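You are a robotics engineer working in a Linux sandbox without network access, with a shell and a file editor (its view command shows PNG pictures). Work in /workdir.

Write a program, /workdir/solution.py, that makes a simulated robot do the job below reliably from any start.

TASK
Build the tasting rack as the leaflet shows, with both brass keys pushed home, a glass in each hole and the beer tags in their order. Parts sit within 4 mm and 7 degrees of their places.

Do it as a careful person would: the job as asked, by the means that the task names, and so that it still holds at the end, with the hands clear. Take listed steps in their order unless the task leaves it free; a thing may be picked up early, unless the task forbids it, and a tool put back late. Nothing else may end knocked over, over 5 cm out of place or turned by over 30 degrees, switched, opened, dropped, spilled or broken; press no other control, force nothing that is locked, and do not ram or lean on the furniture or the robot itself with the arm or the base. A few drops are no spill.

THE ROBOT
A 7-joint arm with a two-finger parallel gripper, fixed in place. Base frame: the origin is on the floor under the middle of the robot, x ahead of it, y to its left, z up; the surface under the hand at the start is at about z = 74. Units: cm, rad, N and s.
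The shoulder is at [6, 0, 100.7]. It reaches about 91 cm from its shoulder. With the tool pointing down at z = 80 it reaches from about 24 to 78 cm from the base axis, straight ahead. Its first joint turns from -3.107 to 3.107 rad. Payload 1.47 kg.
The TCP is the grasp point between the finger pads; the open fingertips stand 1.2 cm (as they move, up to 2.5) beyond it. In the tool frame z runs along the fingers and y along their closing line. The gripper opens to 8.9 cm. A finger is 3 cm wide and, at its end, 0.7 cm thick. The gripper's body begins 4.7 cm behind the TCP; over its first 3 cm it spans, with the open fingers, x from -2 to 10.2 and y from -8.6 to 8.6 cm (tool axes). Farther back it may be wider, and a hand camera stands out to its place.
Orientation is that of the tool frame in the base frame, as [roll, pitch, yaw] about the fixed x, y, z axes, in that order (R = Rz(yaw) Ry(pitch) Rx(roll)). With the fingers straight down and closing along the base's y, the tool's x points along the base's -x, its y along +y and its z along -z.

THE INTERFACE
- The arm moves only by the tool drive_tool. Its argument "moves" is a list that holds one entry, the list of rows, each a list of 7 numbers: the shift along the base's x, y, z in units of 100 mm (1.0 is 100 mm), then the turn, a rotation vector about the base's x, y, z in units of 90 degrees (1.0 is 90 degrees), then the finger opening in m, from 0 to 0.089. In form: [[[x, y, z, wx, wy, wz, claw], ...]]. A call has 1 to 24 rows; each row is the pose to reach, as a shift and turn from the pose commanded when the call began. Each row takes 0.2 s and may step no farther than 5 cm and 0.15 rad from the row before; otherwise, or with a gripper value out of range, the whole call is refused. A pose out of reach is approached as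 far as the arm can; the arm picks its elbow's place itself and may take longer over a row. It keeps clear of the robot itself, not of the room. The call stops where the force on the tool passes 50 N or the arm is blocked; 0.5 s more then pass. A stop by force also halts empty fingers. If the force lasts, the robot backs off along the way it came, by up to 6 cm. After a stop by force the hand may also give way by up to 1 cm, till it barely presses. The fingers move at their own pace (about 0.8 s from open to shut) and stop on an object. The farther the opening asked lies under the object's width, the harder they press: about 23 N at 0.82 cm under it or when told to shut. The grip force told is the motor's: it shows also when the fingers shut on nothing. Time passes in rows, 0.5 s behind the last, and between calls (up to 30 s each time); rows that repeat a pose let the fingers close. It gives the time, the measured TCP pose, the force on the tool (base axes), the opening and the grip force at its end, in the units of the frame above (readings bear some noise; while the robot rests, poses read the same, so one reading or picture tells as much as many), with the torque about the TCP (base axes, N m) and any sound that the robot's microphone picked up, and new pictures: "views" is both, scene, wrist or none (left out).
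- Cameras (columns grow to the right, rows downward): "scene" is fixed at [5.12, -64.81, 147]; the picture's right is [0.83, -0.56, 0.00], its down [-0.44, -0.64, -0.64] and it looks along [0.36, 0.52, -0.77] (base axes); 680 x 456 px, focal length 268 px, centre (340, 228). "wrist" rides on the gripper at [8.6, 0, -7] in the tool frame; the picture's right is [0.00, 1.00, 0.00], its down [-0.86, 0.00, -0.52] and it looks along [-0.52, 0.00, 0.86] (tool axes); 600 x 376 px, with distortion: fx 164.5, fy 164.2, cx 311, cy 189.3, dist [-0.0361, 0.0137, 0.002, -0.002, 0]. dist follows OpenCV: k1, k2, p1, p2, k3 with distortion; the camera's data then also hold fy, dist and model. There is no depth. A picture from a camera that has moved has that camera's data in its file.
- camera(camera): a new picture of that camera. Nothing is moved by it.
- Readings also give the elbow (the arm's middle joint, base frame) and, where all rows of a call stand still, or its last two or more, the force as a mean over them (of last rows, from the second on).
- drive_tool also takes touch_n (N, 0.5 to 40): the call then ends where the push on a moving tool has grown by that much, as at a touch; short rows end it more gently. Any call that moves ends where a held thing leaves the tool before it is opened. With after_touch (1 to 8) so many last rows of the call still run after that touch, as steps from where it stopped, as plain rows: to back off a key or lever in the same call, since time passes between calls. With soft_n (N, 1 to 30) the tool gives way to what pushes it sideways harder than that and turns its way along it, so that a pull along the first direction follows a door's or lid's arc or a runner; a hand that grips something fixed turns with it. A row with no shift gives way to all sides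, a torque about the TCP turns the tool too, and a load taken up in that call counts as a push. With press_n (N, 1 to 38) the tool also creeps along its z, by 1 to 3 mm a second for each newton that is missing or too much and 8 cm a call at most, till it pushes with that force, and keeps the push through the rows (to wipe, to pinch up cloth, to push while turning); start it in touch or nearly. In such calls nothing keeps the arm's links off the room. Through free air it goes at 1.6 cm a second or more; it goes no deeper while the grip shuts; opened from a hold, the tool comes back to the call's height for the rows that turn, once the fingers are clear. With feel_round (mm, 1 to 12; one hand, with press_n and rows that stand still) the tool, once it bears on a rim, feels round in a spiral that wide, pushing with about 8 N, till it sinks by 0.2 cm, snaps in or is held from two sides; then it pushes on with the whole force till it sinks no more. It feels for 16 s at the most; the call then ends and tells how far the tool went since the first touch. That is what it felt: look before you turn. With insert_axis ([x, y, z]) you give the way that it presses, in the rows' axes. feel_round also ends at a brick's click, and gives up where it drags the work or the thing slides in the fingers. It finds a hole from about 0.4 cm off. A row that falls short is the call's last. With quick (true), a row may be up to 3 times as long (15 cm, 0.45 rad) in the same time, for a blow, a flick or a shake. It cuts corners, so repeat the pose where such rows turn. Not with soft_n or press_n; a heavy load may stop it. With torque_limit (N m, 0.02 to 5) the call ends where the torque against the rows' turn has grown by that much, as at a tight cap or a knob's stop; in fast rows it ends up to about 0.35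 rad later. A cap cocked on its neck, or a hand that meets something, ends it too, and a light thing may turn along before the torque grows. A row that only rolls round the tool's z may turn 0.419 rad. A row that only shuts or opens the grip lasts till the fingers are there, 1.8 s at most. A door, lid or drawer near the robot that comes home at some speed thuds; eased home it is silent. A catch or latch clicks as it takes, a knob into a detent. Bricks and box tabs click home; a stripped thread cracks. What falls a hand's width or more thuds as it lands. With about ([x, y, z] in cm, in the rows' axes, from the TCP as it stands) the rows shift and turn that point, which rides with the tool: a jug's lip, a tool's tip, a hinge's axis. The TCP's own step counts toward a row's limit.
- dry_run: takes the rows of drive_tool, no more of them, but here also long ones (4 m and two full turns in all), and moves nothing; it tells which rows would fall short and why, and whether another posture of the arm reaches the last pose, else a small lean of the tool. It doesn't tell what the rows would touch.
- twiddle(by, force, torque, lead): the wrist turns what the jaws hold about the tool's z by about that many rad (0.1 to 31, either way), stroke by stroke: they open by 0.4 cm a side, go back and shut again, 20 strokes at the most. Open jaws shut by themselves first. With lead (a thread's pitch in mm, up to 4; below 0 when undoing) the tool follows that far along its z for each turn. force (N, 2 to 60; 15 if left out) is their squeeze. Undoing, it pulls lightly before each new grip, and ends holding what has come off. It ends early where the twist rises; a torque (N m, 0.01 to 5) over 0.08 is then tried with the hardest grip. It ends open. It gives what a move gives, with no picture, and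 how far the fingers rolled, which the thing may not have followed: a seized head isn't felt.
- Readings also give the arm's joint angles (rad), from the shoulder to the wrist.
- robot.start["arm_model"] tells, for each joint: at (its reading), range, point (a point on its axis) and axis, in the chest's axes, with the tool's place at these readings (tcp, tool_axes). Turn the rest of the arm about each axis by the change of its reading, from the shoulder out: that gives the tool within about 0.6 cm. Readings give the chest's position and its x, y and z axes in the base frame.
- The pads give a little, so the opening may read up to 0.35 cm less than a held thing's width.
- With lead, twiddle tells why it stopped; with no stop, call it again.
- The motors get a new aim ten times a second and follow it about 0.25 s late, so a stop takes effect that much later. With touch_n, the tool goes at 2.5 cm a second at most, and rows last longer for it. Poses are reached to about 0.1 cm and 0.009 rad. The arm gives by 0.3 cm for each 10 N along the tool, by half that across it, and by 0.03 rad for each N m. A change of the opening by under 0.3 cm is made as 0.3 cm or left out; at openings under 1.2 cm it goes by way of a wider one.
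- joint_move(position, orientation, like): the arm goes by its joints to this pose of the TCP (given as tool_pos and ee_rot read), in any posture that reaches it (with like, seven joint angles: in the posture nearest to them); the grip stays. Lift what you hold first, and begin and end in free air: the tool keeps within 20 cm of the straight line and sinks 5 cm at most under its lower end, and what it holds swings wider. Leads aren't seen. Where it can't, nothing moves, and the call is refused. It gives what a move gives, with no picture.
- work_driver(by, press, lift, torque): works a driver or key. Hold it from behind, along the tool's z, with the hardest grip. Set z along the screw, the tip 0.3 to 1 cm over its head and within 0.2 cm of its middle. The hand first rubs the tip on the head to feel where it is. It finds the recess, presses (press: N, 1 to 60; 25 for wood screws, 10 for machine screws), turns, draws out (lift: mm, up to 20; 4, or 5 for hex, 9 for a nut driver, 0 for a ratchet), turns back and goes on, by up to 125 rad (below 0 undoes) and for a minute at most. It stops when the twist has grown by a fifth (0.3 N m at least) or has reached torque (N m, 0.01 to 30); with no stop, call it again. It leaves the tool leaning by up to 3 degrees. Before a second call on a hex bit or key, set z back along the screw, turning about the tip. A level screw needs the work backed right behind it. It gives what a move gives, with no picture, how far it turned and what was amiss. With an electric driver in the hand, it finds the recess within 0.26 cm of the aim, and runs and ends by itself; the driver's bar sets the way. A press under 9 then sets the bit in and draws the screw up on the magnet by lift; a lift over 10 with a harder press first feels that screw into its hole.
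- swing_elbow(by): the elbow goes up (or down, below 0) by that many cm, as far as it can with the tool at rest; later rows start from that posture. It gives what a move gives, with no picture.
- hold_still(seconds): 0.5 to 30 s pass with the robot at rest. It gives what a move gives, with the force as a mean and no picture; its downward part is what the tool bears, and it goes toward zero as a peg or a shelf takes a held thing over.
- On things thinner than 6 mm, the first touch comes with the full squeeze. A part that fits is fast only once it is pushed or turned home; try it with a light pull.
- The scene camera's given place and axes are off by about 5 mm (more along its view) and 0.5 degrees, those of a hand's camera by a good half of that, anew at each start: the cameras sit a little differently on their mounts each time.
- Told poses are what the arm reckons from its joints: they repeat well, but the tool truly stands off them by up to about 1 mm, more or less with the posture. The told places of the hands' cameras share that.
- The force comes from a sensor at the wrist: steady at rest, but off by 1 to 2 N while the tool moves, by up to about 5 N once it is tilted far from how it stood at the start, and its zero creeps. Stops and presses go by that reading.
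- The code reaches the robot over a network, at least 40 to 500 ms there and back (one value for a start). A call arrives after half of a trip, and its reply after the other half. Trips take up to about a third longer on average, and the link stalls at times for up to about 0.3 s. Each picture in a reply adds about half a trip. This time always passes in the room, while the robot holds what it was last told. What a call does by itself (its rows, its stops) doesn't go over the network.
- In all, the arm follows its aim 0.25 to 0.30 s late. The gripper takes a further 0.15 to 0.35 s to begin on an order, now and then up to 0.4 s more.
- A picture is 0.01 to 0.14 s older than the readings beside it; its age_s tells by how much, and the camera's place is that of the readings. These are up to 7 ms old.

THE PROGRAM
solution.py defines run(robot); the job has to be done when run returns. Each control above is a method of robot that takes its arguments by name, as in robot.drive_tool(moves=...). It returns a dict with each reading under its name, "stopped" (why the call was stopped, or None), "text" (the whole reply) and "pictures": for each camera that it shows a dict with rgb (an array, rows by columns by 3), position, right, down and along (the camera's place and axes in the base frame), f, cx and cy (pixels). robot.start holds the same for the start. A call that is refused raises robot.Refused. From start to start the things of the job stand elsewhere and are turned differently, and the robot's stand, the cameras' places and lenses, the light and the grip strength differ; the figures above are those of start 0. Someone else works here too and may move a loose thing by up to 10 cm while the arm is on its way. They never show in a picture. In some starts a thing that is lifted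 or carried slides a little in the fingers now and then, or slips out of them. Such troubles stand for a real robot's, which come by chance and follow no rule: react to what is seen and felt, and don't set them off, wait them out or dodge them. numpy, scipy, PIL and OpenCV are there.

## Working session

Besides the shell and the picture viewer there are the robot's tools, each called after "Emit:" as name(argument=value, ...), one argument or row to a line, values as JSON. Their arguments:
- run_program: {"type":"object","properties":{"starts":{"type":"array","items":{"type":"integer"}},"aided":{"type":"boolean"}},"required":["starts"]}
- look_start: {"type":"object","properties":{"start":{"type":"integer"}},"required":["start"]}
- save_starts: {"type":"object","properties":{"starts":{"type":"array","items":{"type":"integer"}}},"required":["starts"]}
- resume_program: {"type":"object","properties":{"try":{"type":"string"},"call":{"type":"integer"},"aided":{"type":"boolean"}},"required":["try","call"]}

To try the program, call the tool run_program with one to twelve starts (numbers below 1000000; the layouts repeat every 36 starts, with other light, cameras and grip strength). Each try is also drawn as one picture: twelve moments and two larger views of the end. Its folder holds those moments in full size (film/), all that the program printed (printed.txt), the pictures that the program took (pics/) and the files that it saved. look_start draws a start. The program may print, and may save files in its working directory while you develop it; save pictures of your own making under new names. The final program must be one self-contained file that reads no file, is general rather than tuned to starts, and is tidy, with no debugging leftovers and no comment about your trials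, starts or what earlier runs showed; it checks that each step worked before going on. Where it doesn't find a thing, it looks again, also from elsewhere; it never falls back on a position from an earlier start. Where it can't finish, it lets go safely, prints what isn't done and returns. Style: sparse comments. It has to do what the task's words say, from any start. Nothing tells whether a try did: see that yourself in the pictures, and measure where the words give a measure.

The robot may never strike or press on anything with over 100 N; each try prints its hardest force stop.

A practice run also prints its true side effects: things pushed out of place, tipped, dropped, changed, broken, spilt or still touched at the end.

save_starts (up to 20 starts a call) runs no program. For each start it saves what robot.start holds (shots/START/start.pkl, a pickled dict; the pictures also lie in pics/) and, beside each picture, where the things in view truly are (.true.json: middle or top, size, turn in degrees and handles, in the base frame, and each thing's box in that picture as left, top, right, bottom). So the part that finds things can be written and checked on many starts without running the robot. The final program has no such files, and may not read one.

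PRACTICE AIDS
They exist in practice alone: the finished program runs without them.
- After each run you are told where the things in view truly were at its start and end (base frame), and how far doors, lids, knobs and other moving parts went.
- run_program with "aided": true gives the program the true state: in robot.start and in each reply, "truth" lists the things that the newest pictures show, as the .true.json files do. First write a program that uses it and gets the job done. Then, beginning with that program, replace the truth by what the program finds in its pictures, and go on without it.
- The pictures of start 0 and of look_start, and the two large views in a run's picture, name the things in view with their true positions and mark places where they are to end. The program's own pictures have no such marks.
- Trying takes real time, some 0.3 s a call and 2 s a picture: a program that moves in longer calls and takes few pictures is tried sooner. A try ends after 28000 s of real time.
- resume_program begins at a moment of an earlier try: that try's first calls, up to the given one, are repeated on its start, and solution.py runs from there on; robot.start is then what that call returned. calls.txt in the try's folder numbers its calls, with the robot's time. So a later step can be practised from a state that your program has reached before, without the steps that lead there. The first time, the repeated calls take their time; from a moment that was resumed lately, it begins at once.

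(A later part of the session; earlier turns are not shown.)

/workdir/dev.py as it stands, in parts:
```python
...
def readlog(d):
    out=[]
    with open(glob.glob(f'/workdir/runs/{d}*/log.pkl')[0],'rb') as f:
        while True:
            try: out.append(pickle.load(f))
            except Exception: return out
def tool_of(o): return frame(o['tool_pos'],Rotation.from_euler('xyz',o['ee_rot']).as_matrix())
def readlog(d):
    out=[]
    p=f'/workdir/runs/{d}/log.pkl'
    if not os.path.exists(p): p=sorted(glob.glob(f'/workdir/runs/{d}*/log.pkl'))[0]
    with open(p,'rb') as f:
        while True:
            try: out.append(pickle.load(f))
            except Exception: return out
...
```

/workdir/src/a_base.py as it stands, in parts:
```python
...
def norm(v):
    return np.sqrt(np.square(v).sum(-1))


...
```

Emit:
run_program(
  starts=[38,39,42,43,44,46,47,48,49,51,59,60],
  aided=true,
)

```text
start 38: the program ran to its end; ended at 662 s after 290 calls; force stops 0; side effects: none; picture: runs/012_start38/film.png
truly, at the start (base frame, cm): flight paddle middle [55.0, 24.3, 75.1], turned 140.0 degrees; rack leg middle [27.6, 49.3, 78.9], turned -48.0 degrees; brass key middle [85.9, 13.0, 74.9], turned 15.0 degrees; rack leg middle [35.1, 56.0, 78.9], turned -48.0 degrees; brass key middle [74.4, -7.7, 74.9], turned -100.0 degrees; glass deck middle [32.5, 28.0, 74.6], turned -45.0 degrees; flight glass middle [34.2, 13.8, 78.8], turned 15.0 degrees; pilsner tag middle [39.2, 50.3, 76.6], turned -48.0 degrees; flight glass middle [64.4, -6.8, 78.8], turned 103.0 degrees; wheat tag middle [29.8, 41.9, 76.6], turned -48.0 degrees; flight glass middle [69.6, -15.3, 78.8], turned 140.0 degrees; pale ale tag middle [42.3, 53.1, 76.6], turned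 -48.0 degrees; flight glass middle [88.1, -0.1, 78.8], turned -17.0 degrees; amber tag middle [32.9, 44.7, 76.6], turned -48.0 degrees; flight glass middle [77.5, 3.1, 78.8], turned 63.0 degrees; stout tag middle [36.0, 47.5, 76.6], turned -48.0 degrees
truly, at the end (base frame, cm): flight paddle middle [54.8, 24.2, 75.0], turned 139.0 degrees; rack leg middle [42.8, 31.8, 79.4], turned 139.0 degrees; brass key middle [42.6, 32.0, 82.0], turned 139.0 degrees; rack leg middle [69.2, 9.2, 79.4], turned 139.0 degrees; brass key middle [69.5, 9.1, 82.0], turned -40.0 degrees; glass deck middle [56.0, 20.6, 80.5], turned -41.0 degrees; flight glass middle [46.6, 28.5, 80.9], turned -40.0 degrees; pilsner tag middle [69.6, 17.3, 77.0], turned 139.0 degrees; flight glass middle [51.3, 24.5, 80.9], turned 78.0 degrees; wheat tag middle [64.8, 21.4, 77.0], turned 140.0 degrees; flight glass middle [56.0, 20.5, 80.9], turned 129.0 degrees; pale ale tag middle [60.2, 25.4, 77.0], turned 140.0 degrees; flight glass middle [65.5, 12.5, 80.9], turned -27.0 degrees; amber tag middle [55.4, 29.4, 77.0], turned 139.0 degrees; flight glass middle [60.7, 16.5, 80.9], turned 37.0 degrees; stout tag middle [50.7, 33.5, 77.0], turned 140.0 degrees

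start 39: the program ran to its end; ended at 275 s after 123 calls; force stops 0; side effects: none; picture: runs/012_start39/film.png
truly, at the start (base frame, cm): flight paddle middle [47.9, 0.3, 75.1], turned -86.0 degrees; rack leg middle [50.8, 43.4, 78.9], turned -88.0 degrees; brass key middle [37.3, -31.6, 74.9], turned -101.0 degrees; rack leg middle [60.8, 43.8, 78.9], turned -88.0 degrees; brass key middle [54.6, -32.0, 74.9], turned -161.0 degrees; glass deck middle [33.8, 3.7, 74.6], turned -90.0 degrees; flight glass middle [25.0, -11.3, 78.8], turned -80.0 degrees; pilsner tag middle [60.3, 36.8, 76.6], turned -88.0 degrees; flight glass middle [25.1, -19.2, 78.8], turned 113.0 degrees; wheat tag middle [47.7, 36.2, 76.6], turned -88.0 degrees; flight glass middle [45.3, -32.6, 78.8], turned -160.0 degrees; pale ale tag middle [64.5, 37.0, 76.6], turned -88.0 degrees; flight glass middle [61.3, -21.0, 78.8], turned 173.0 degrees; amber tag middle [51.9, 36.4, 76.6], turned -88.0 degrees; flight glass middle [44.8, -46.0, 78.8], turned -36.0 degrees; stout tag middle [56.1, 36.6, 76.6], turned -88.0 degrees
truly, at the end (base frame, cm): flight paddle middle [47.9, 0.3, 75.1], turned -86.0 degrees; rack leg middle [50.9, -13.5, 79.4], turned -86.0 degrees; brass key middle [39.0, -32.2, 74.7], turned -104.0 degrees; rack leg middle [48.5, 21.1, 79.4], turned -86.0 degrees; brass key middle [48.5, 21.3, 82.0], turned 94.0 degrees; glass deck middle [49.8, 3.8, 80.5], turned 94.0 degrees; flight glass middle [25.0, -11.3, 78.8], turned -80.0 degrees; pilsner tag middle [60.3, 36.8, 76.6], turned -88.0 degrees; flight glass middle [25.1, -19.2, 78.8], turned 113.0 degrees; wheat tag middle [47.7, 36.2, 76.6], turned -88.0 degrees; flight glass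 middle [45.3, -32.6, 78.8], turned -160.0 degrees; pale ale tag middle [64.5, 37.0, 76.6], turned -88.0 degrees; flight glass middle [61.3, -21.0, 78.8], turned 173.0 degrees; amber tag middle [51.9, 36.4, 76.6], turned -88.0 degrees; flight glass middle [44.8, -46.0, 78.8], turned -36.0 degrees; stout tag middle [56.1, 36.6, 76.6], turned -88.0 degrees
Not done: the key is no longer where it was

start 42: the program ran to its end; ended at 155 s after 71 calls; force stops 0; side effects: none; picture: runs/012_start42/film.png
truly, at the start (base frame, cm): flight paddle middle [53.6, 33.4, 75.1], turned -39.0 degrees; rack leg middle [20.7, 56.1, 78.9], turned -32.0 degrees; brass key middle [79.0, 6.0, 74.9], turned -86.0 degrees; rack leg middle [26.1, 64.6, 78.9], turned -32.0 degrees; brass key middle [71.7, 9.0, 74.9], turned 141.0 degrees; glass deck middle [44.1, 15.8, 74.6], turned -31.0 degrees; flight glass middle [65.7, -0.4, 78.8], turned -82.0 degrees; pilsner tag middle [31.6, 60.1, 76.6], turned -32.0 degrees; flight glass middle [72.5, -5.8, 78.8], turned -60.0 degrees; wheat tag middle [24.8, 49.5, 76.6], turned -32.0 degrees; flight glass middle [88.1, 0.6, 78.8], turned 156.0 degrees; pale ale tag middle [33.8, 63.7, 76.6], turned -32.0 degrees; flight glass middle [67.0, -16.3, 78.8], turned 161.0 degrees; amber tag middle [27.0, 53.0, 76.6], turned -32.0 degrees; flight glass middle [82.1, -11.1, 78.8], turned 159.0 degrees; stout tag middle [29.3, 56.6, 76.6], turned -32.0 degrees
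truly, at the end (base frame, cm): flight paddle middle [53.5, 33.3, 75.1], turned -40.0 degrees; rack leg middle [20.1, 36.7, 78.3], turned -30.0 degrees; brass key middle [79.0, 6.0, 74.9], turned -86.0 degrees; rack leg middle [38.9, 48.1, 79.4], turned -40.0 degrees; brass key middle [71.7, 9.0, 74.9], turned 141.0 degrees; glass deck middle [44.1, 15.8, 74.6], turned -31.0 degrees; flight glass middle [65.7, -0.4, 78.8], turned -82.0 degrees; pilsner tag middle [31.5, 60.1, 76.6], turned -32.0 degrees; flight glass middle [72.5, -5.8, 78.8], turned -60.0 degrees; wheat tag middle [24.8, 49.5, 76.6], turned -32.0 degrees; flight glass middle [88.1, 0.6, 78.8], turned 156.0 degrees; pale ale tag middle [33.8, 63.7, 76.6], turned -32.0 degrees; flight glass middle [67.0, -16.3, 78.8], turned 161.0 degrees; amber tag middle [27.0, 53.0, 76.6], turned -32.0 degrees; flight glass middle [82.1, -11.1, 78.8], turned 159.0 degrees; stout tag middle [29.3, 56.6, 76.6], turned -32.0 degrees
Not done: the leg is no longer where it was

start 43: the program ran to its end; ended at 584 s after 261 calls; force stops 0; side effects: none; picture: runs/012_start43/film.png
truly, at the start (base frame, cm): flight paddle middle [53.3, -16.4, 75.1], turned -90.0 degrees; rack leg middle [40.0, 26.3, 78.9], turned -87.0 degrees; brass key middle [28.1, -61.8, 74.9], turned -11.0 degrees; rack leg middle [50.0, 26.7, 78.9], turned -87.0 degrees; brass key middle [43.3, -16.4, 74.9], turned 30.0 degrees; glass deck middle [27.3, -11.1, 74.6], turned 79.0 degrees; flight glass middle [39.7, -48.6, 78.8], turned 106.0 degrees; pilsner tag middle [49.5, 19.7, 76.6], turned -87.0 degrees; flight glass middle [27.3, -38.6, 78.8], turned -165.0 degrees; wheat tag middle [36.9, 19.1,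 76.6], turned -87.0 degrees; flight glass middle [42.9, -59.7, 78.8], turned 117.0 degrees; pale ale tag middle [53.7, 19.9, 76.6], turned -87.0 degrees; flight glass middle [51.2, -48.9, 78.8], turned -92.0 degrees; amber tag middle [41.1, 19.3, 76.6], turned -87.0 degrees; flight glass middle [74.8, -41.8, 78.8], turned 164.0 degrees; stout tag middle [45.3, 19.5, 76.6], turned -87.0 degrees
truly, at the end (base frame, cm): flight paddle middle [53.2, -16.4, 75.0], turned -89.0 degrees; rack leg middle [55.4, -30.4, 79.4], turned -89.0 degrees; brass key middle [55.0, 4.6, 82.0], turned 91.0 degrees; rack leg middle [55.0, 4.3, 79.4], turned -89.0 degrees; brass key middle [55.4, -30.7, 82.0], turned -89.0 degrees; glass deck middle [55.2, -13.0, 80.5], turned -89.0 degrees; flight glass middle [55.3, -19.3, 80.9], turned 92.0 degrees; pilsner tag middle [48.7, -0.8, 77.0], turned -89.0 degrees; flight glass middle [55.3, -25.3, 80.9], turned -179.0 degrees; wheat tag middle [48.7, -6.9, 77.0], turned -89.0 degrees; flight glass middle [55.1, -6.9, 80.9], turned 103.0 degrees; pale ale tag middle [48.8, -13.1, 77.0], turned -89.0 degrees; flight glass middle [55.2, -13.1, 80.9], turned -121.0 degrees; amber tag middle [48.9, -19.4, 77.0], turned -89.0 degrees; flight glass middle [55.1, -0.7, 80.9], turned 120.0 degrees; stout tag middle [48.9, -25.5, 77.0], turned -89.0 degrees

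start 44: the program ran to its end; ended at 576 s after 266 calls; force stops 0; side effects: none; picture: runs/012_start44/film.png
truly, at the start (base frame, cm): flight paddle middle [53.6, -7.2, 75.1], turned -91.0 degrees; rack leg middle [49.1, 32.4, 78.9], turned -75.0 degrees; brass key middle [53.3, -55.9, 74.9], turned 82.0 degrees; rack leg middle [58.8, 35.1, 78.9], turned -75.0 degrees; brass key middle [66.5, -17.8, 74.9], turned 0.0 degrees; glass deck middle [36.0, 9.7, 74.6], turned -84.0 degrees; flight glass middle [40.2, -36.7, 78.8], turned 108.0 degrees; pilsner tag middle [59.9, 28.1, 76.6], turned -75.0 degrees; flight glass middle [33.2, -46.9, 78.8], turned 155.0 degrees; wheat tag middle [47.7, 24.8, 76.6], turned -75.0 degrees; flight glass middle [30.4, -25.7, 78.8], turned -146.0 degrees; pale ale tag middle [63.9, 29.2, 76.6], turned -75.0 degrees; flight glass middle [40.1, -27.7, 78.8], turned 27.0 degrees; amber tag middle [51.8, 25.9, 76.6], turned -75.0 degrees; flight glass middle [58.7, -36.4, 78.8], turned 35.0 degrees; stout tag middle [55.8, 27.0, 76.6], turned -75.0 degrees
truly, at the end (base frame, cm): flight paddle middle [53.7, -7.2, 75.0], turned -91.0 degrees; rack leg middle [55.5, -21.3, 79.4], turned -91.0 degrees; brass key middle [55.5, -21.6, 82.0], turned -91.0 degrees; rack leg middle [56.1, 13.4, 79.4], turned -91.0 degrees; brass key middle [56.2, 13.7, 82.0], turned 89.0 degrees; glass deck middle [55.8, -3.9, 80.5], turned 89.0 degrees; flight glass middle [55.8, -4.1, 80.9], turned 77.0 degrees; pilsner tag middle [49.6, 8.5, 77.0], turned -91.0 degrees; flight glass middle [55.9, 2.3, 80.9], turned -65.0 degrees; wheat tag middle [49.5, 2.4, 77.0], turned -91.0 degrees; flight glass middle [55.6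, -16.3, 80.9], turned 180.0 degrees; pale ale tag middle [49.4, -3.8, 77.0], turned -91.0 degrees; flight glass middle [55.8, -10.2, 80.9], turned -4.0 degrees; amber tag middle [49.3, -10.0, 77.0], turned -91.0 degrees; flight glass middle [56.0, 8.5, 80.9], turned 124.0 degrees; stout tag middle [49.2, -16.2, 77.0], turned -91.0 degrees

start 46: the program ran to its end; ended at 150 s after 57 calls; force stops 0; side effects: none; picture: runs/012_start46/film.png
truly, at the start (base frame, cm): flight paddle middle [47.5, 30.6, 75.1], turned -42.0 degrees; rack leg middle [15.0, 61.4, 78.9], turned -61.0 degrees; brass key middle [69.2, 10.2, 74.9], turned -82.0 degrees; rack leg middle [23.7, 66.2, 78.9], turned -61.0 degrees; brass key middle [33.9, 15.8, 74.9], turned 4.0 degrees; glass deck middle [35.7, 25.1, 74.6], turned -44.0 degrees; flight glass middle [54.1, 3.0, 78.8], turned -156.0 degrees; pilsner tag middle [26.4, 59.6, 76.6], turned -61.0 degrees; flight glass middle [59.5, -9.5, 78.8], turned -62.0 degrees; wheat tag middle [15.3, 53.6, 76.6], turned -61.0 degrees; flight glass middle [76.8, 16.1, 78.8], turned 38.0 degrees; pale ale tag middle [30.1, 61.6, 76.6], turned -61.0 degrees; flight glass middle [85.9, 22.5, 78.8], turned 68.0 degrees; amber tag middle [19.0, 55.6, 76.6], turned -61.0 degrees; flight glass middle [75.6, 2.3, 78.8], turned -95.0 degrees; stout tag middle [22.7, 57.6, 76.6], turned -61.0 degrees
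truly, at the end (base frame, cm): flight paddle middle [47.5, 30.6, 75.1], turned -42.0 degrees; rack leg middle [16.1, 59.3, 76.2], turned 75.0 degrees; brass key middle [69.2, 10.2, 74.9], turned -82.0 degrees; rack leg middle [1.1, 48.9, 78.3], turned -1.0 degrees; glass deck middle [35.7, 25.1, 74.6], turned -44.0 degrees; flight glass middle [54.1, 3.0, 78.8], turned -156.0 degrees; pilsner tag middle [26.4, 59.6, 76.6], turned -61.0 degrees; flight glass middle [59.5, -9.5, 78.8], turned -62.0 degrees; wheat tag middle [15.1, 53.5, 76.6], turned -61.0 degrees; flight glass middle [76.8, 16.1, 78.8], turned 38.0 degrees; pale ale tag middle [30.1, 61.6, 76.6], turned -61.0 degrees; flight glass middle [85.9, 22.5, 78.8], turned 68.0 degrees; amber tag middle [19.2, 55.7, 76.6], turned -61.0 degrees; flight glass middle [75.6, 2.3, 78.8], turned -95.0 degrees; stout tag middle [22.7, 57.6, 76.6], turned -61.0 degrees; slotted block middle [21.3, 60.3, 74.8], turned -61.0 degrees
Not done: the leg is no longer where it was

start 47: the program ran to its end; ended at 579 s after 290 calls; force stops 0; side effects: none; picture: runs/012_start47/film.png
truly, at the start (base frame, cm): flight paddle middle [47.8, -0.5, 75.1], turned -89.0 degrees; rack leg middle [48.6, 41.5, 78.9], turned -109.0 degrees; brass key middle [33.7, -26.7, 74.9], turned 116.0 degrees; rack leg middle [58.1, 38.2, 78.9], turned -109.0 degrees; brass key middle [33.1, -32.0, 74.9], turned 158.0 degrees; glass deck middle [33.9, 1.1, 74.6], turned 87.0 degrees; flight glass middle [30.6, -40.8, 78.8], turned -122.0 degrees; pilsner tag middle [55.0, 31.9, 76.6], turned -109.0 degrees; flight glass middle [51.2, -42.7, 78.8], turned 113.0 degrees; wheat tag middle [43.1, 36.0,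 76.6], turned -109.0 degrees; flight glass middle [65.4, -30.5, 78.8], turned -143.0 degrees; pale ale tag middle [59.0, 30.5, 76.6], turned -109.0 degrees; flight glass middle [39.4, -41.2, 78.8], turned 13.0 degrees; amber tag middle [47.1, 34.6, 76.6], turned -109.0 degrees; flight glass middle [40.9, -31.4, 78.8], turned -134.0 degrees; stout tag middle [51.1, 33.2, 76.6], turned -109.0 degrees
truly, at the end (base frame, cm): flight paddle middle [47.8, -0.5, 75.0], turned -89.0 degrees; rack leg middle [49.6, 20.2, 79.4], turned -89.0 degrees; brass key middle [49.6, 20.5, 82.0], turned 91.0 degrees; rack leg middle [50.0, -14.6, 79.4], turned -89.0 degrees; brass key middle [50.0, -14.8, 82.0], turned -89.0 degrees; glass deck middle [49.8, 2.8, 80.5], turned -89.0 degrees; flight glass middle [50.0, -3.4, 80.9], turned -139.0 degrees; pilsner tag middle [43.3, 15.1, 77.0], turned -89.0 degrees; flight glass middle [49.7, 9.0, 80.9], turned -126.0 degrees; wheat tag middle [43.4, 8.9, 77.0], turned -89.0 degrees; flight glass middle [49.7, 15.2, 80.9], turned -53.0 degrees; pale ale tag middle [43.4, 2.8, 77.0], turned -89.0 degrees; flight glass middle [49.9, 2.9, 80.9], turned 134.0 degrees; amber tag middle [43.5, -3.5, 77.0], turned -89.0 degrees; flight glass middle [50.0, -9.6, 80.9], turned -163.0 degrees; stout tag middle [43.5, -9.6, 77.0], turned -89.0 degrees

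start 48: the program ran to its end; ended at 597 s after 263 calls; force stops 0; side effects: none; picture: runs/012_start48/film.png
truly, at the start (base frame, cm): flight paddle middle [55.7, -6.0, 75.1], turned -88.0 degrees; rack leg middle [34.2, 31.2, 78.9], turned -61.0 degrees; brass key middle [74.7, -26.2, 74.9], turned -178.0 degrees; rack leg middle [43.0, 36.1, 78.9], turned -61.0 degrees; brass key middle [62.4, -34.4, 74.9], turned 52.0 degrees; glass deck middle [33.7, -6.9, 74.6], turned -90.0 degrees; flight glass middle [55.4, -52.2, 78.8], turned -3.0 degrees; pilsner tag middle [45.7, 29.6, 76.6], turned -61.0 degrees; flight glass middle [52.1, -35.3, 78.8], turned -11.0 degrees; wheat tag middle [34.7, 23.4, 76.6], turned -61.0 degrees; flight glass middle [31.0, -32.5, 78.8], turned 20.0 degrees; pale ale tag middle [49.4, 31.7, 76.6], turned -61.0 degrees; flight glass middle [35.0, -43.6, 78.8], turned 63.0 degrees; amber tag middle [38.4, 25.5, 76.6], turned -61.0 degrees; flight glass middle [74.2, -34.4, 78.8], turned 152.0 degrees; stout tag middle [42.0, 27.6, 76.6], turned -61.0 degrees
truly, at the end (base frame, cm): flight paddle middle [55.7, -6.0, 75.0], turned -88.0 degrees; rack leg middle [58.2, -20.0, 79.4], turned -88.0 degrees; brass key middle [58.2, -20.2, 82.0], turned -88.0 degrees; rack leg middle [57.1, 14.7, 79.4], turned -88.0 degrees; brass key middle [57.1, 15.0, 82.0], turned 92.0 degrees; glass deck middle [57.6, -2.6, 80.5], turned 92.0 degrees; flight glass middle [57.5, 3.6, 80.9], turned 119.0 degrees; pilsner tag middle [50.8, 9.6, 77.0], turned -88.0 degrees; flight glass middle [57.6, -2.6, 80.9], turned -55.0 degrees; wheat tag middle [51.0, 3.3, 77.0], turned -88.0 degrees; flight glass middle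 [58.1, -15.1, 80.9], turned 7.0 degrees; pale ale tag middle [51.2, -2.8, 77.0], turned -88.0 degrees; flight glass middle [58.0, -8.9, 80.9], turned 50.0 degrees; amber tag middle [51.5, -9.1, 77.0], turned -88.0 degrees; flight glass middle [57.2, 9.8, 80.9], turned -117.0 degrees; stout tag middle [51.6, -15.3, 77.0], turned -88.0 degrees

start 49: the program ran to its end; ended at 512 s after 247 calls; force stops 0; side effects: none; picture: runs/012_start49/film.png
truly, at the start (base frame, cm): flight paddle middle [45.9, -18.6, 75.1], turned -90.0 degrees; rack leg middle [40.1, 22.4, 78.9], turned -71.0 degrees; brass key middle [25.9, -31.2, 74.9], turned 165.0 degrees; rack leg middle [49.5, 25.6, 78.9], turned -71.0 degrees; brass key middle [56.8, -45.8, 74.9], turned 124.0 degrees; glass deck middle [33.6, -12.8, 74.6], turned -90.0 degrees; flight glass middle [49.5, -64.2, 78.8], turned 26.0 degrees; pilsner tag middle [51.1, 18.7, 76.6], turned -71.0 degrees; flight glass middle [33.6, -39.6, 78.8], turned -130.0 degrees; wheat tag middle [39.1, 14.6, 76.6], turned -71.0 degrees; flight glass middle [31.4, -50.8, 78.8], turned -117.0 degrees; pale ale tag middle [55.0, 20.1, 76.6], turned -71.0 degrees; flight glass middle [46.6, -49.2, 78.8], turned -1.0 degrees; amber tag middle [43.1, 16.0, 76.6], turned -71.0 degrees; flight glass middle [73.6, -45.3, 78.8], turned -149.0 degrees; stout tag middle [47.1, 17.4, 76.6], turned -71.0 degrees
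truly, at the end (base frame, cm): flight paddle middle [45.9, -18.6, 75.0], turned -90.0 degrees; rack leg middle [47.8, -32.8, 79.4], turned -91.0 degrees; brass key middle [47.8, -33.0, 82.0], turned -91.0 degrees; rack leg middle [48.1, 2.0, 79.4], turned -91.0 degrees; brass key middle [48.2, 2.3, 82.0], turned 89.0 degrees; glass deck middle [47.9, -15.4, 80.5], turned 90.0 degrees; flight glass middle [48.0, -9.3, 80.9], turned 11.0 degrees; pilsner tag middle [41.7, -2.9, 77.0], turned -90.0 degrees; flight glass middle [47.9, -27.8, 80.9], turned -146.0 degrees; wheat tag middle [41.6, -9.1, 77.0], turned -91.0 degrees; flight glass middle [47.9, -21.7, 80.9], turned -133.0 degrees; pale ale tag middle [41.6, -15.3, 77.0], turned -90.0 degrees; flight glass middle [48.0, -15.4, 80.9], turned -31.0 degrees; amber tag middle [41.5, -21.5, 77.0], turned -90.0 degrees; flight glass middle [48.1, -3.1, 80.9], turned -180.0 degrees; stout tag middle [41.5, -27.7, 77.0], turned -90.0 degrees

start 51: the program ran to its end; ended at 221 s after 103 calls; force stops 0; side effects: none; picture: runs/012_start51/film.png
truly, at the start (base frame, cm): flight paddle middle [53.7, 38.1, 75.1], turned -46.0 degrees; rack leg middle [14.1, 51.0, 78.9], turned -39.0 degrees; brass key middle [81.6, 29.7, 74.9], turned -19.0 degrees; rack leg middle [20.4, 58.7, 78.9], turned -39.0 degrees; brass key middle [63.7, 4.1, 74.9], turned 140.0 degrees; glass deck middle [43.9, 27.0, 74.6], turned -50.0 degrees; flight glass middle [69.7, 8.1, 78.8], turned -154.0 degrees; pilsner tag middle [25.4, 53.7, 76.6], turned -39.0 degrees; flight glass middle [79.1, -2.3, 78.8], turned 15.0 degrees; wheat tag middle [17.4, 43.9, 76.6], turned -39.0 degrees; flight glass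 middle [42.3, 13.0, 78.8], turned 93.0 degrees; pale ale tag middle [28.0, 56.9, 76.6], turned -39.0 degrees; flight glass middle [76.3, 13.2, 78.8], turned 140.0 degrees; amber tag middle [20.1, 47.2, 76.6], turned -39.0 degrees; flight glass middle [78.5, 35.9, 78.8], turned -52.0 degrees; stout tag middle [22.7, 50.4, 76.6], turned -39.0 degrees
truly, at the end (base frame, cm): flight paddle middle [53.5, 38.0, 75.1], turned -46.0 degrees; rack leg middle [64.8, 29.3, 79.4], turned -46.0 degrees; brass key middle [81.6, 29.7, 74.9], turned -19.0 degrees; rack leg middle [40.6, 54.3, 79.4], turned -46.0 degrees; brass key middle [56.9, 3.5, 74.7], turned -167.0 degrees; glass deck middle [52.6, 41.9, 80.5], turned 134.0 degrees; flight glass middle [69.7, 8.1, 78.8], turned -154.0 degrees; pilsner tag middle [25.4, 53.7, 76.6], turned -39.0 degrees; flight glass middle [79.1, -2.3, 78.8], turned 15.0 degrees; wheat tag middle [17.4, 43.9, 76.6], turned -39.0 degrees; flight glass middle [42.3, 13.0, 78.8], turned 93.0 degrees; pale ale tag middle [28.0, 56.9, 76.6], turned -39.0 degrees; flight glass middle [76.3, 13.2, 78.8], turned 140.0 degrees; amber tag middle [20.1, 47.2, 76.6], turned -39.0 degrees; stout tag middle [22.7, 50.4, 76.6], turned -39.0 degrees
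Not done: the key is no longer where it was

start 59: the program ran to its end; ended at 261 s after 120 calls; force stops 0; side effects: none; picture: runs/012_start59/film.png
truly, at the start (base frame, cm): flight paddle middle [53.9, -14.1, 75.1], turned -89.0 degrees; rack leg middle [43.4, 30.4, 78.9], turned -105.0 degrees; brass key middle [51.3, -61.7, 74.9], turned 16.0 degrees; rack leg middle [53.0, 27.9, 78.9], turned -105.0 degrees; brass key middle [31.4, -51.1, 74.9], turned -121.0 degrees; glass deck middle [37.6, -9.9, 74.6], turned -85.0 degrees; flight glass middle [52.9, -51.7, 78.8], turned -4.0 degrees; pilsner tag middle [50.5, 21.3, 76.6], turned -105.0 degrees; flight glass middle [40.5, -47.4, 78.8], turned -75.0 degrees; wheat tag middle [38.3, 24.5, 76.6], turned -105.0 degrees; flight glass middle [32.8, -38.2, 78.8], turned -154.0 degrees; pale ale tag middle [54.6, 20.3, 76.6], turned -105.0 degrees; flight glass middle [50.7, -42.3, 78.8], turned -17.0 degrees; amber tag middle [42.4, 23.4, 76.6], turned -105.0 degrees; flight glass middle [73.4, -42.1, 78.8], turned 136.0 degrees; stout tag middle [46.4, 22.4, 76.6], turned -105.0 degrees
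truly, at the end (base frame, cm): flight paddle middle [53.9, -14.1, 75.1], turned -89.0 degrees; rack leg middle [56.1, -28.1, 79.4], turned -89.0 degrees; brass key middle [46.2, -61.6, 74.7], turned -24.0 degrees; rack leg middle [55.7, 6.6, 79.4], turned -89.0 degrees; brass key middle [55.7, 6.9, 82.0], turned 91.0 degrees; glass deck middle [55.9, -10.8, 80.5], turned 91.0 degrees; flight glass middle [52.9, -51.7, 78.8], turned -4.0 degrees; pilsner tag middle [50.5, 21.3, 76.6], turned -105.0 degrees; flight glass middle [40.5, -47.4, 78.8], turned -75.0 degrees; wheat tag middle [38.3, 24.5, 76.6], turned -105.0 degrees; flight glass middle [32.8, -38.2, 78.8], turned -154.0 degrees; pale ale tag middle [54.6, 20.3, 76.6], turned -105.0 degrees; flight glass middle [50.7, -42.3, 78.8], turned -17.0 degrees; amber tag middle [42.4, 23.4, 76.6], turned -105.0 degrees; flight glass middle [73.4, -42.1, 78.8], turned 136.0 degrees; stout tag middle [46.4, 22.4, 76.6], turned -105.0 degrees
Not done: the key is no longer where it was

start 60: the program ran to its end; ended at 534 s after 259 calls; force stops 0; side effects: none; picture: runs/012_start60/film.png
truly, at the start (base frame, cm): flight paddle middle [51.7, 4.3, 75.1], turned -89.0 degrees; rack leg middle [39.6, 42.7, 78.9], turned -56.0 degrees; brass key middle [23.0, -9.5, 74.9], turned 70.0 degrees; rack leg middle [47.9, 48.3, 78.9], turned -56.0 degrees; brass key middle [22.1, -25.6, 74.9], turned -63.0 degrees; glass deck middle [35.7, 4.7, 74.6], turned -100.0 degrees; flight glass middle [29.1, -35.6, 78.8], turned -72.0 degrees; pilsner tag middle [51.1, 42.1, 76.6], turned -56.0 degrees; flight glass middle [40.5, -31.0, 78.8], turned -21.0 degrees; wheat tag middle [40.7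, 35.0, 76.6], turned -56.0 degrees; flight glass middle [32.7, -20.7, 78.8], turned -123.0 degrees; pale ale tag middle [54.6, 44.4, 76.6], turned -56.0 degrees; flight glass middle [60.1, -43.1, 78.8], turned -28.0 degrees; amber tag middle [44.2, 37.4, 76.6], turned -56.0 degrees; flight glass middle [58.1, -30.4, 78.8], turned -159.0 degrees; stout tag middle [47.6, 39.7, 76.6], turned -56.0 degrees
truly, at the end (base frame, cm): flight paddle middle [51.9, 4.1, 75.0], turned -89.0 degrees; rack leg middle [54.1, -9.9, 79.4], turned -89.0 degrees; brass key middle [54.1, -10.2, 82.0], turned -89.0 degrees; rack leg middle [53.4, 24.9, 79.4], turned -89.0 degrees; brass key middle [53.4, 25.1, 82.0], turned 91.0 degrees; glass deck middle [53.8, 7.4, 80.5], turned 91.0 degrees; flight glass middle [53.9, 1.3, 80.9], turned 64.0 degrees; pilsner tag middle [47.2, 19.7, 77.0], turned -89.0 degrees; flight glass middle [53.8, 7.3, 80.9], turned 100.0 degrees; wheat tag middle [47.3, 13.5, 77.0], turned -88.0 degrees; flight glass middle [54.2, -5.0, 80.9], turned -152.0 degrees; pale ale tag middle [47.4, 7.3, 77.0], turned -89.0 degrees; flight glass middle [53.5, 19.8, 80.9], turned 78.0 degrees; amber tag middle [47.5, 1.1, 77.0], turned -89.0 degrees; flight glass middle [53.6, 13.5, 80.9], turned -53.0 degrees; stout tag middle [47.7, -5.0, 77.0], turned -89.0 degrees
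```

```bash
cd /workdir
for s in 38 39 42 43 44 46 47 48 49 51 59 60; do echo "== $s"; grep -E "TROUBLE|feel|unwind|GAVE" runs/012_start$s/notes.txt | sed 's/np.float..//g' | cut -c1-90; done
```

```text
== 38
166 feel [-0.399 -0.133  0.013] [ 0.1 -0.5  0.3] n: [-0.01, 0.02, 100.7]
== 39
91 TROUBLE the key slipped out of the fingers stopped in row 4: the held thing left the to
107 TROUBLE the key is no longer where it was None
123 GAVE UP the key is no longer where it was
== 42
44 feel [-0.137 -0.028  1.686] [ 1.8 -0.3  8.1] ol's z of: [3.84, -2.967]
46 TROUBLE the leg does not go in None
58 TROUBLE the leg slipped out of the fingers stopped in row 7: the held thing left the to
71 GAVE UP the leg is no longer where it was
== 43
28 feel [-0.582  0.11  -0.054] [ 3.4 -1.3  7.5] ut the tool's z of: [3.142, -3.84]
== 44
28 feel [ 0.025  0.001 -0.085] [-1.5  1.3  6. ]  the tool's z of: [3.491, -4.014]
63 TROUBLE the key is no longer where it was None
== 46
32 feel [0.228 0.027 0.893] [-0.7  1.8  4.3]  the tool's z of: [2.967, -3.84]
34 TROUBLE the leg does not go in None
46 TROUBLE the leg slipped out of the fingers stopped in row 4: the held thing left the to
57 GAVE UP the leg is no longer where it was
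== 47
28 feel [ 0.058 -0.164  0.893] [-0.4  2.2  5.3] ut the tool's z of: [2.793, -4.189]
30 TROUBLE the leg does not go in None
67 TROUBLE the deck slipped out of the fingers stopped in row 4: the held thing left the t
158 feel [-0.218  0.005 -0.137] [ 0.3 -0.3  0.5] n: [-0.01, 0.01, 100.7]
212 feel [-0.022  0.188  0.371] [ 0.  -0.6  0.2] n: [-0.01, 0.01, 100.7]
== 48
83 unwind [ 0.133 -0.351 -0.412  1.918 -0.14   1.545  0.136]
98 unwind [-1.201  0.337  1.     1.33   2.861 -1.627 -2.882]
131 feel [-0.271  0.04  -0.134] [1.3 0.4 6.6]  the tool's z of: [2.967, -4.014]
== 49
113 feel [-0.191  0.026 -0.046] [-0.2  0.1  1.5] on: [-0.04, 0.0, 100.7]
== 51
42 feel [-0.34  -0.197 -0.074] [ 2.6 -2.4  8.9] 's z of: [3.665, -3.142]
73 TROUBLE the key slipped out of the fingers stopped in row 5: the held thing left the to
88 TROUBLE the key is no longer where it was None
103 GAVE UP the key is no longer where it was
== 59
92 TROUBLE the key slipped out of the fingers stopped in row 5: the held thing left the to
106 TROUBLE the key is no longer where it was None
120 GAVE UP the key is no longer where it was
== 60
122 feel [-0.217 -0.021 -0.118] [ 0.1 -0.1  0.8] on: [-0.0, 0.0, 100.71]
137 feel [ 0.062 -0.219 -0.102] [ 0.  -1.2  1. ] on: [-0.0, 0.0, 100.71]
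152 feel [ 0.011 -0.151 -0.12 ] [-0.1 -1.3  0.9] on: [-0.0, 0.0, 100.71]
```

```bash
cd /workdir && cat > q3.py <<'EOF'
exec(open('dev.py').read())
# truth of the held thing in the tool frame, over each carry
def carry(run,verbose=True):
    L=readlog(run); held=None; out=[]
    for n,name,kw,o,dt in L:
        if 'tool_pos' not in o or 'truth' not in o: continue
        T=tool_of(o)
        holding=o['grip_force']>5 and o['gripper_width']>.4
        parts=[t for t in o['truth'] if t['name'] not in('flight paddle','leaflet','slotted block')]
        if not parts: continue
        t=min(parts,key=lambda t:norm(np.array(t['centre'])-T[:3,3]-2*T[:3,2]))
        rel=T[:3,:3].T@(np.array(t['centre'])-T[:3,3])
        if o['stopped'] and 'left the tool' in o['stopped']:
            w=[x for x in o['truth'] if x['name']==held[0]]; w=min(w,key=lambda t:norm(np.array(t['centre'][:2])-T[:2,3]))
            out.append(f"{n} SLIP {held[0]} {o['stopped'][:17]} after {o['time_s']-held[3]:.1f}s from {held[4]} tool {T[:3,3].round(0)} -> {w['centre']} tilt {w['tilt']} {o.get('sound')}"); held=None; continue
        if not holding: held=None; continue
        if held is None: held=[t['name'],rel,t['tilt'],o['time_s'],T[:3,3].round(0)]; continue
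        if t['name']==held[0] and (norm(rel-held[1])>.22 or abs(t['tilt']-held[2])>2):
            out.append(f"{n} slide {t['name']} {'feel ' if 'feel_round' in kw else 'touch ' if 'touch_n' in kw else ''}{(rel-held[1]).round(1)} tilt {t['tilt']} after {o['time_s']-held[3]:.1f}s"); held[1],held[2]=rel,t['tilt']
    return out
if __name__=='__main__':
  for r in sys.argv[1:]:
    for d in sorted(glob.glob(f'runs/{r}*')):
        print(d); [print('   ',x) for x in carry(d[5:])]
EOF
python3 q3.py 011 012
```

```text
runs/011_start1
    50 SLIP glass deck stopped in row 4: after 3.7s from [49. -5. 76.] tool [42. -4. 88.] -> [46.3, -4.5, 74.6] tilt 0 None
runs/011_start13
    39 slide rack leg [-0.  -0.   0.3] tilt 0 after 8.3s
runs/011_start15
runs/011_start18
runs/011_start23
    54 slide glass deck [ 0.1 -0.   0.5] tilt 0 after 13.3s
runs/011_start4
    51 slide glass deck [ 0.2 -0.2 -0. ] tilt 0 after 9.4s
    76 slide brass key [-0.3 -0.  -0. ] tilt 0 after 7.3s
runs/011_start5
runs/011_start9
    64 slide glass deck [ 0.1  0.2 -0. ] tilt 0 after 10.0s
runs/012_start38
runs/012_start39
    91 SLIP brass key stopped in row 4: after 1.6s from [ 37. -33.  77.] tool [ 37. -33.  80.] -> [39.0, -32.2, 74.7] tilt 90 None
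runs/012_start42
    39 slide rack leg [0.1 0.  2.1] tilt 0 after 1.4s
    44 slide rack leg feel [-0.  -0.  -0.3] tilt 1 after 27.4s
    58 SLIP rack leg stopped in row 7: after 3.4s from [18. 36. 82.] tool [27. 38. 89.] -> [20.1, 36.7, 78.3] tilt 1 None
runs/012_start43
runs/012_start44
    80 slide brass key [-0.   0.1  0.2] tilt 4 after 6.2s
    136 slide pilsner tag [-0.   0.1  0.3] tilt 1 after 7.7s
runs/012_start46
    32 slide rack leg feel [ 0.1 -0.  -0.1] tilt 3 after 26.3s
    46 SLIP rack leg stopped in row 4: after 3.5s from [15. 61. 83.] tool [18. 60. 92.] -> [16.1, 59.3, 76.2] tilt 90 None
runs/012_start47
    24 slide rack leg [0.1 0.1 1. ] tilt 1 after 4.5s
    67 SLIP glass deck stopped in row 4: after 3.1s from [34.  1. 76.] tool [34.  1. 91.] -> [34.4, 1.1, 74.6] tilt 0 None
    121 slide brass key [-0.2 -0.1  0.2] tilt 3 after 6.5s
    208 slide stout tag [0.1 0.1 0.5] tilt 0 after 7.0s
runs/012_start48
    131 slide pilsner tag feel [ 0.   0.  -0.1] tilt 3 after 27.3s
runs/012_start49
runs/012_start51
    73 SLIP brass key stopped in row 5: after 2.9s from [63.  5. 78.] tool [58.  4. 80.] -> [56.9, 3.5, 74.7] tilt 90 None
runs/012_start59
    92 SLIP brass key stopped in row 5: after 3.3s from [ 52. -61.  78.] tool [ 39. -62.  80.] -> [46.2, -61.6, 74.7] tilt 90 None
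runs/012_start60
```

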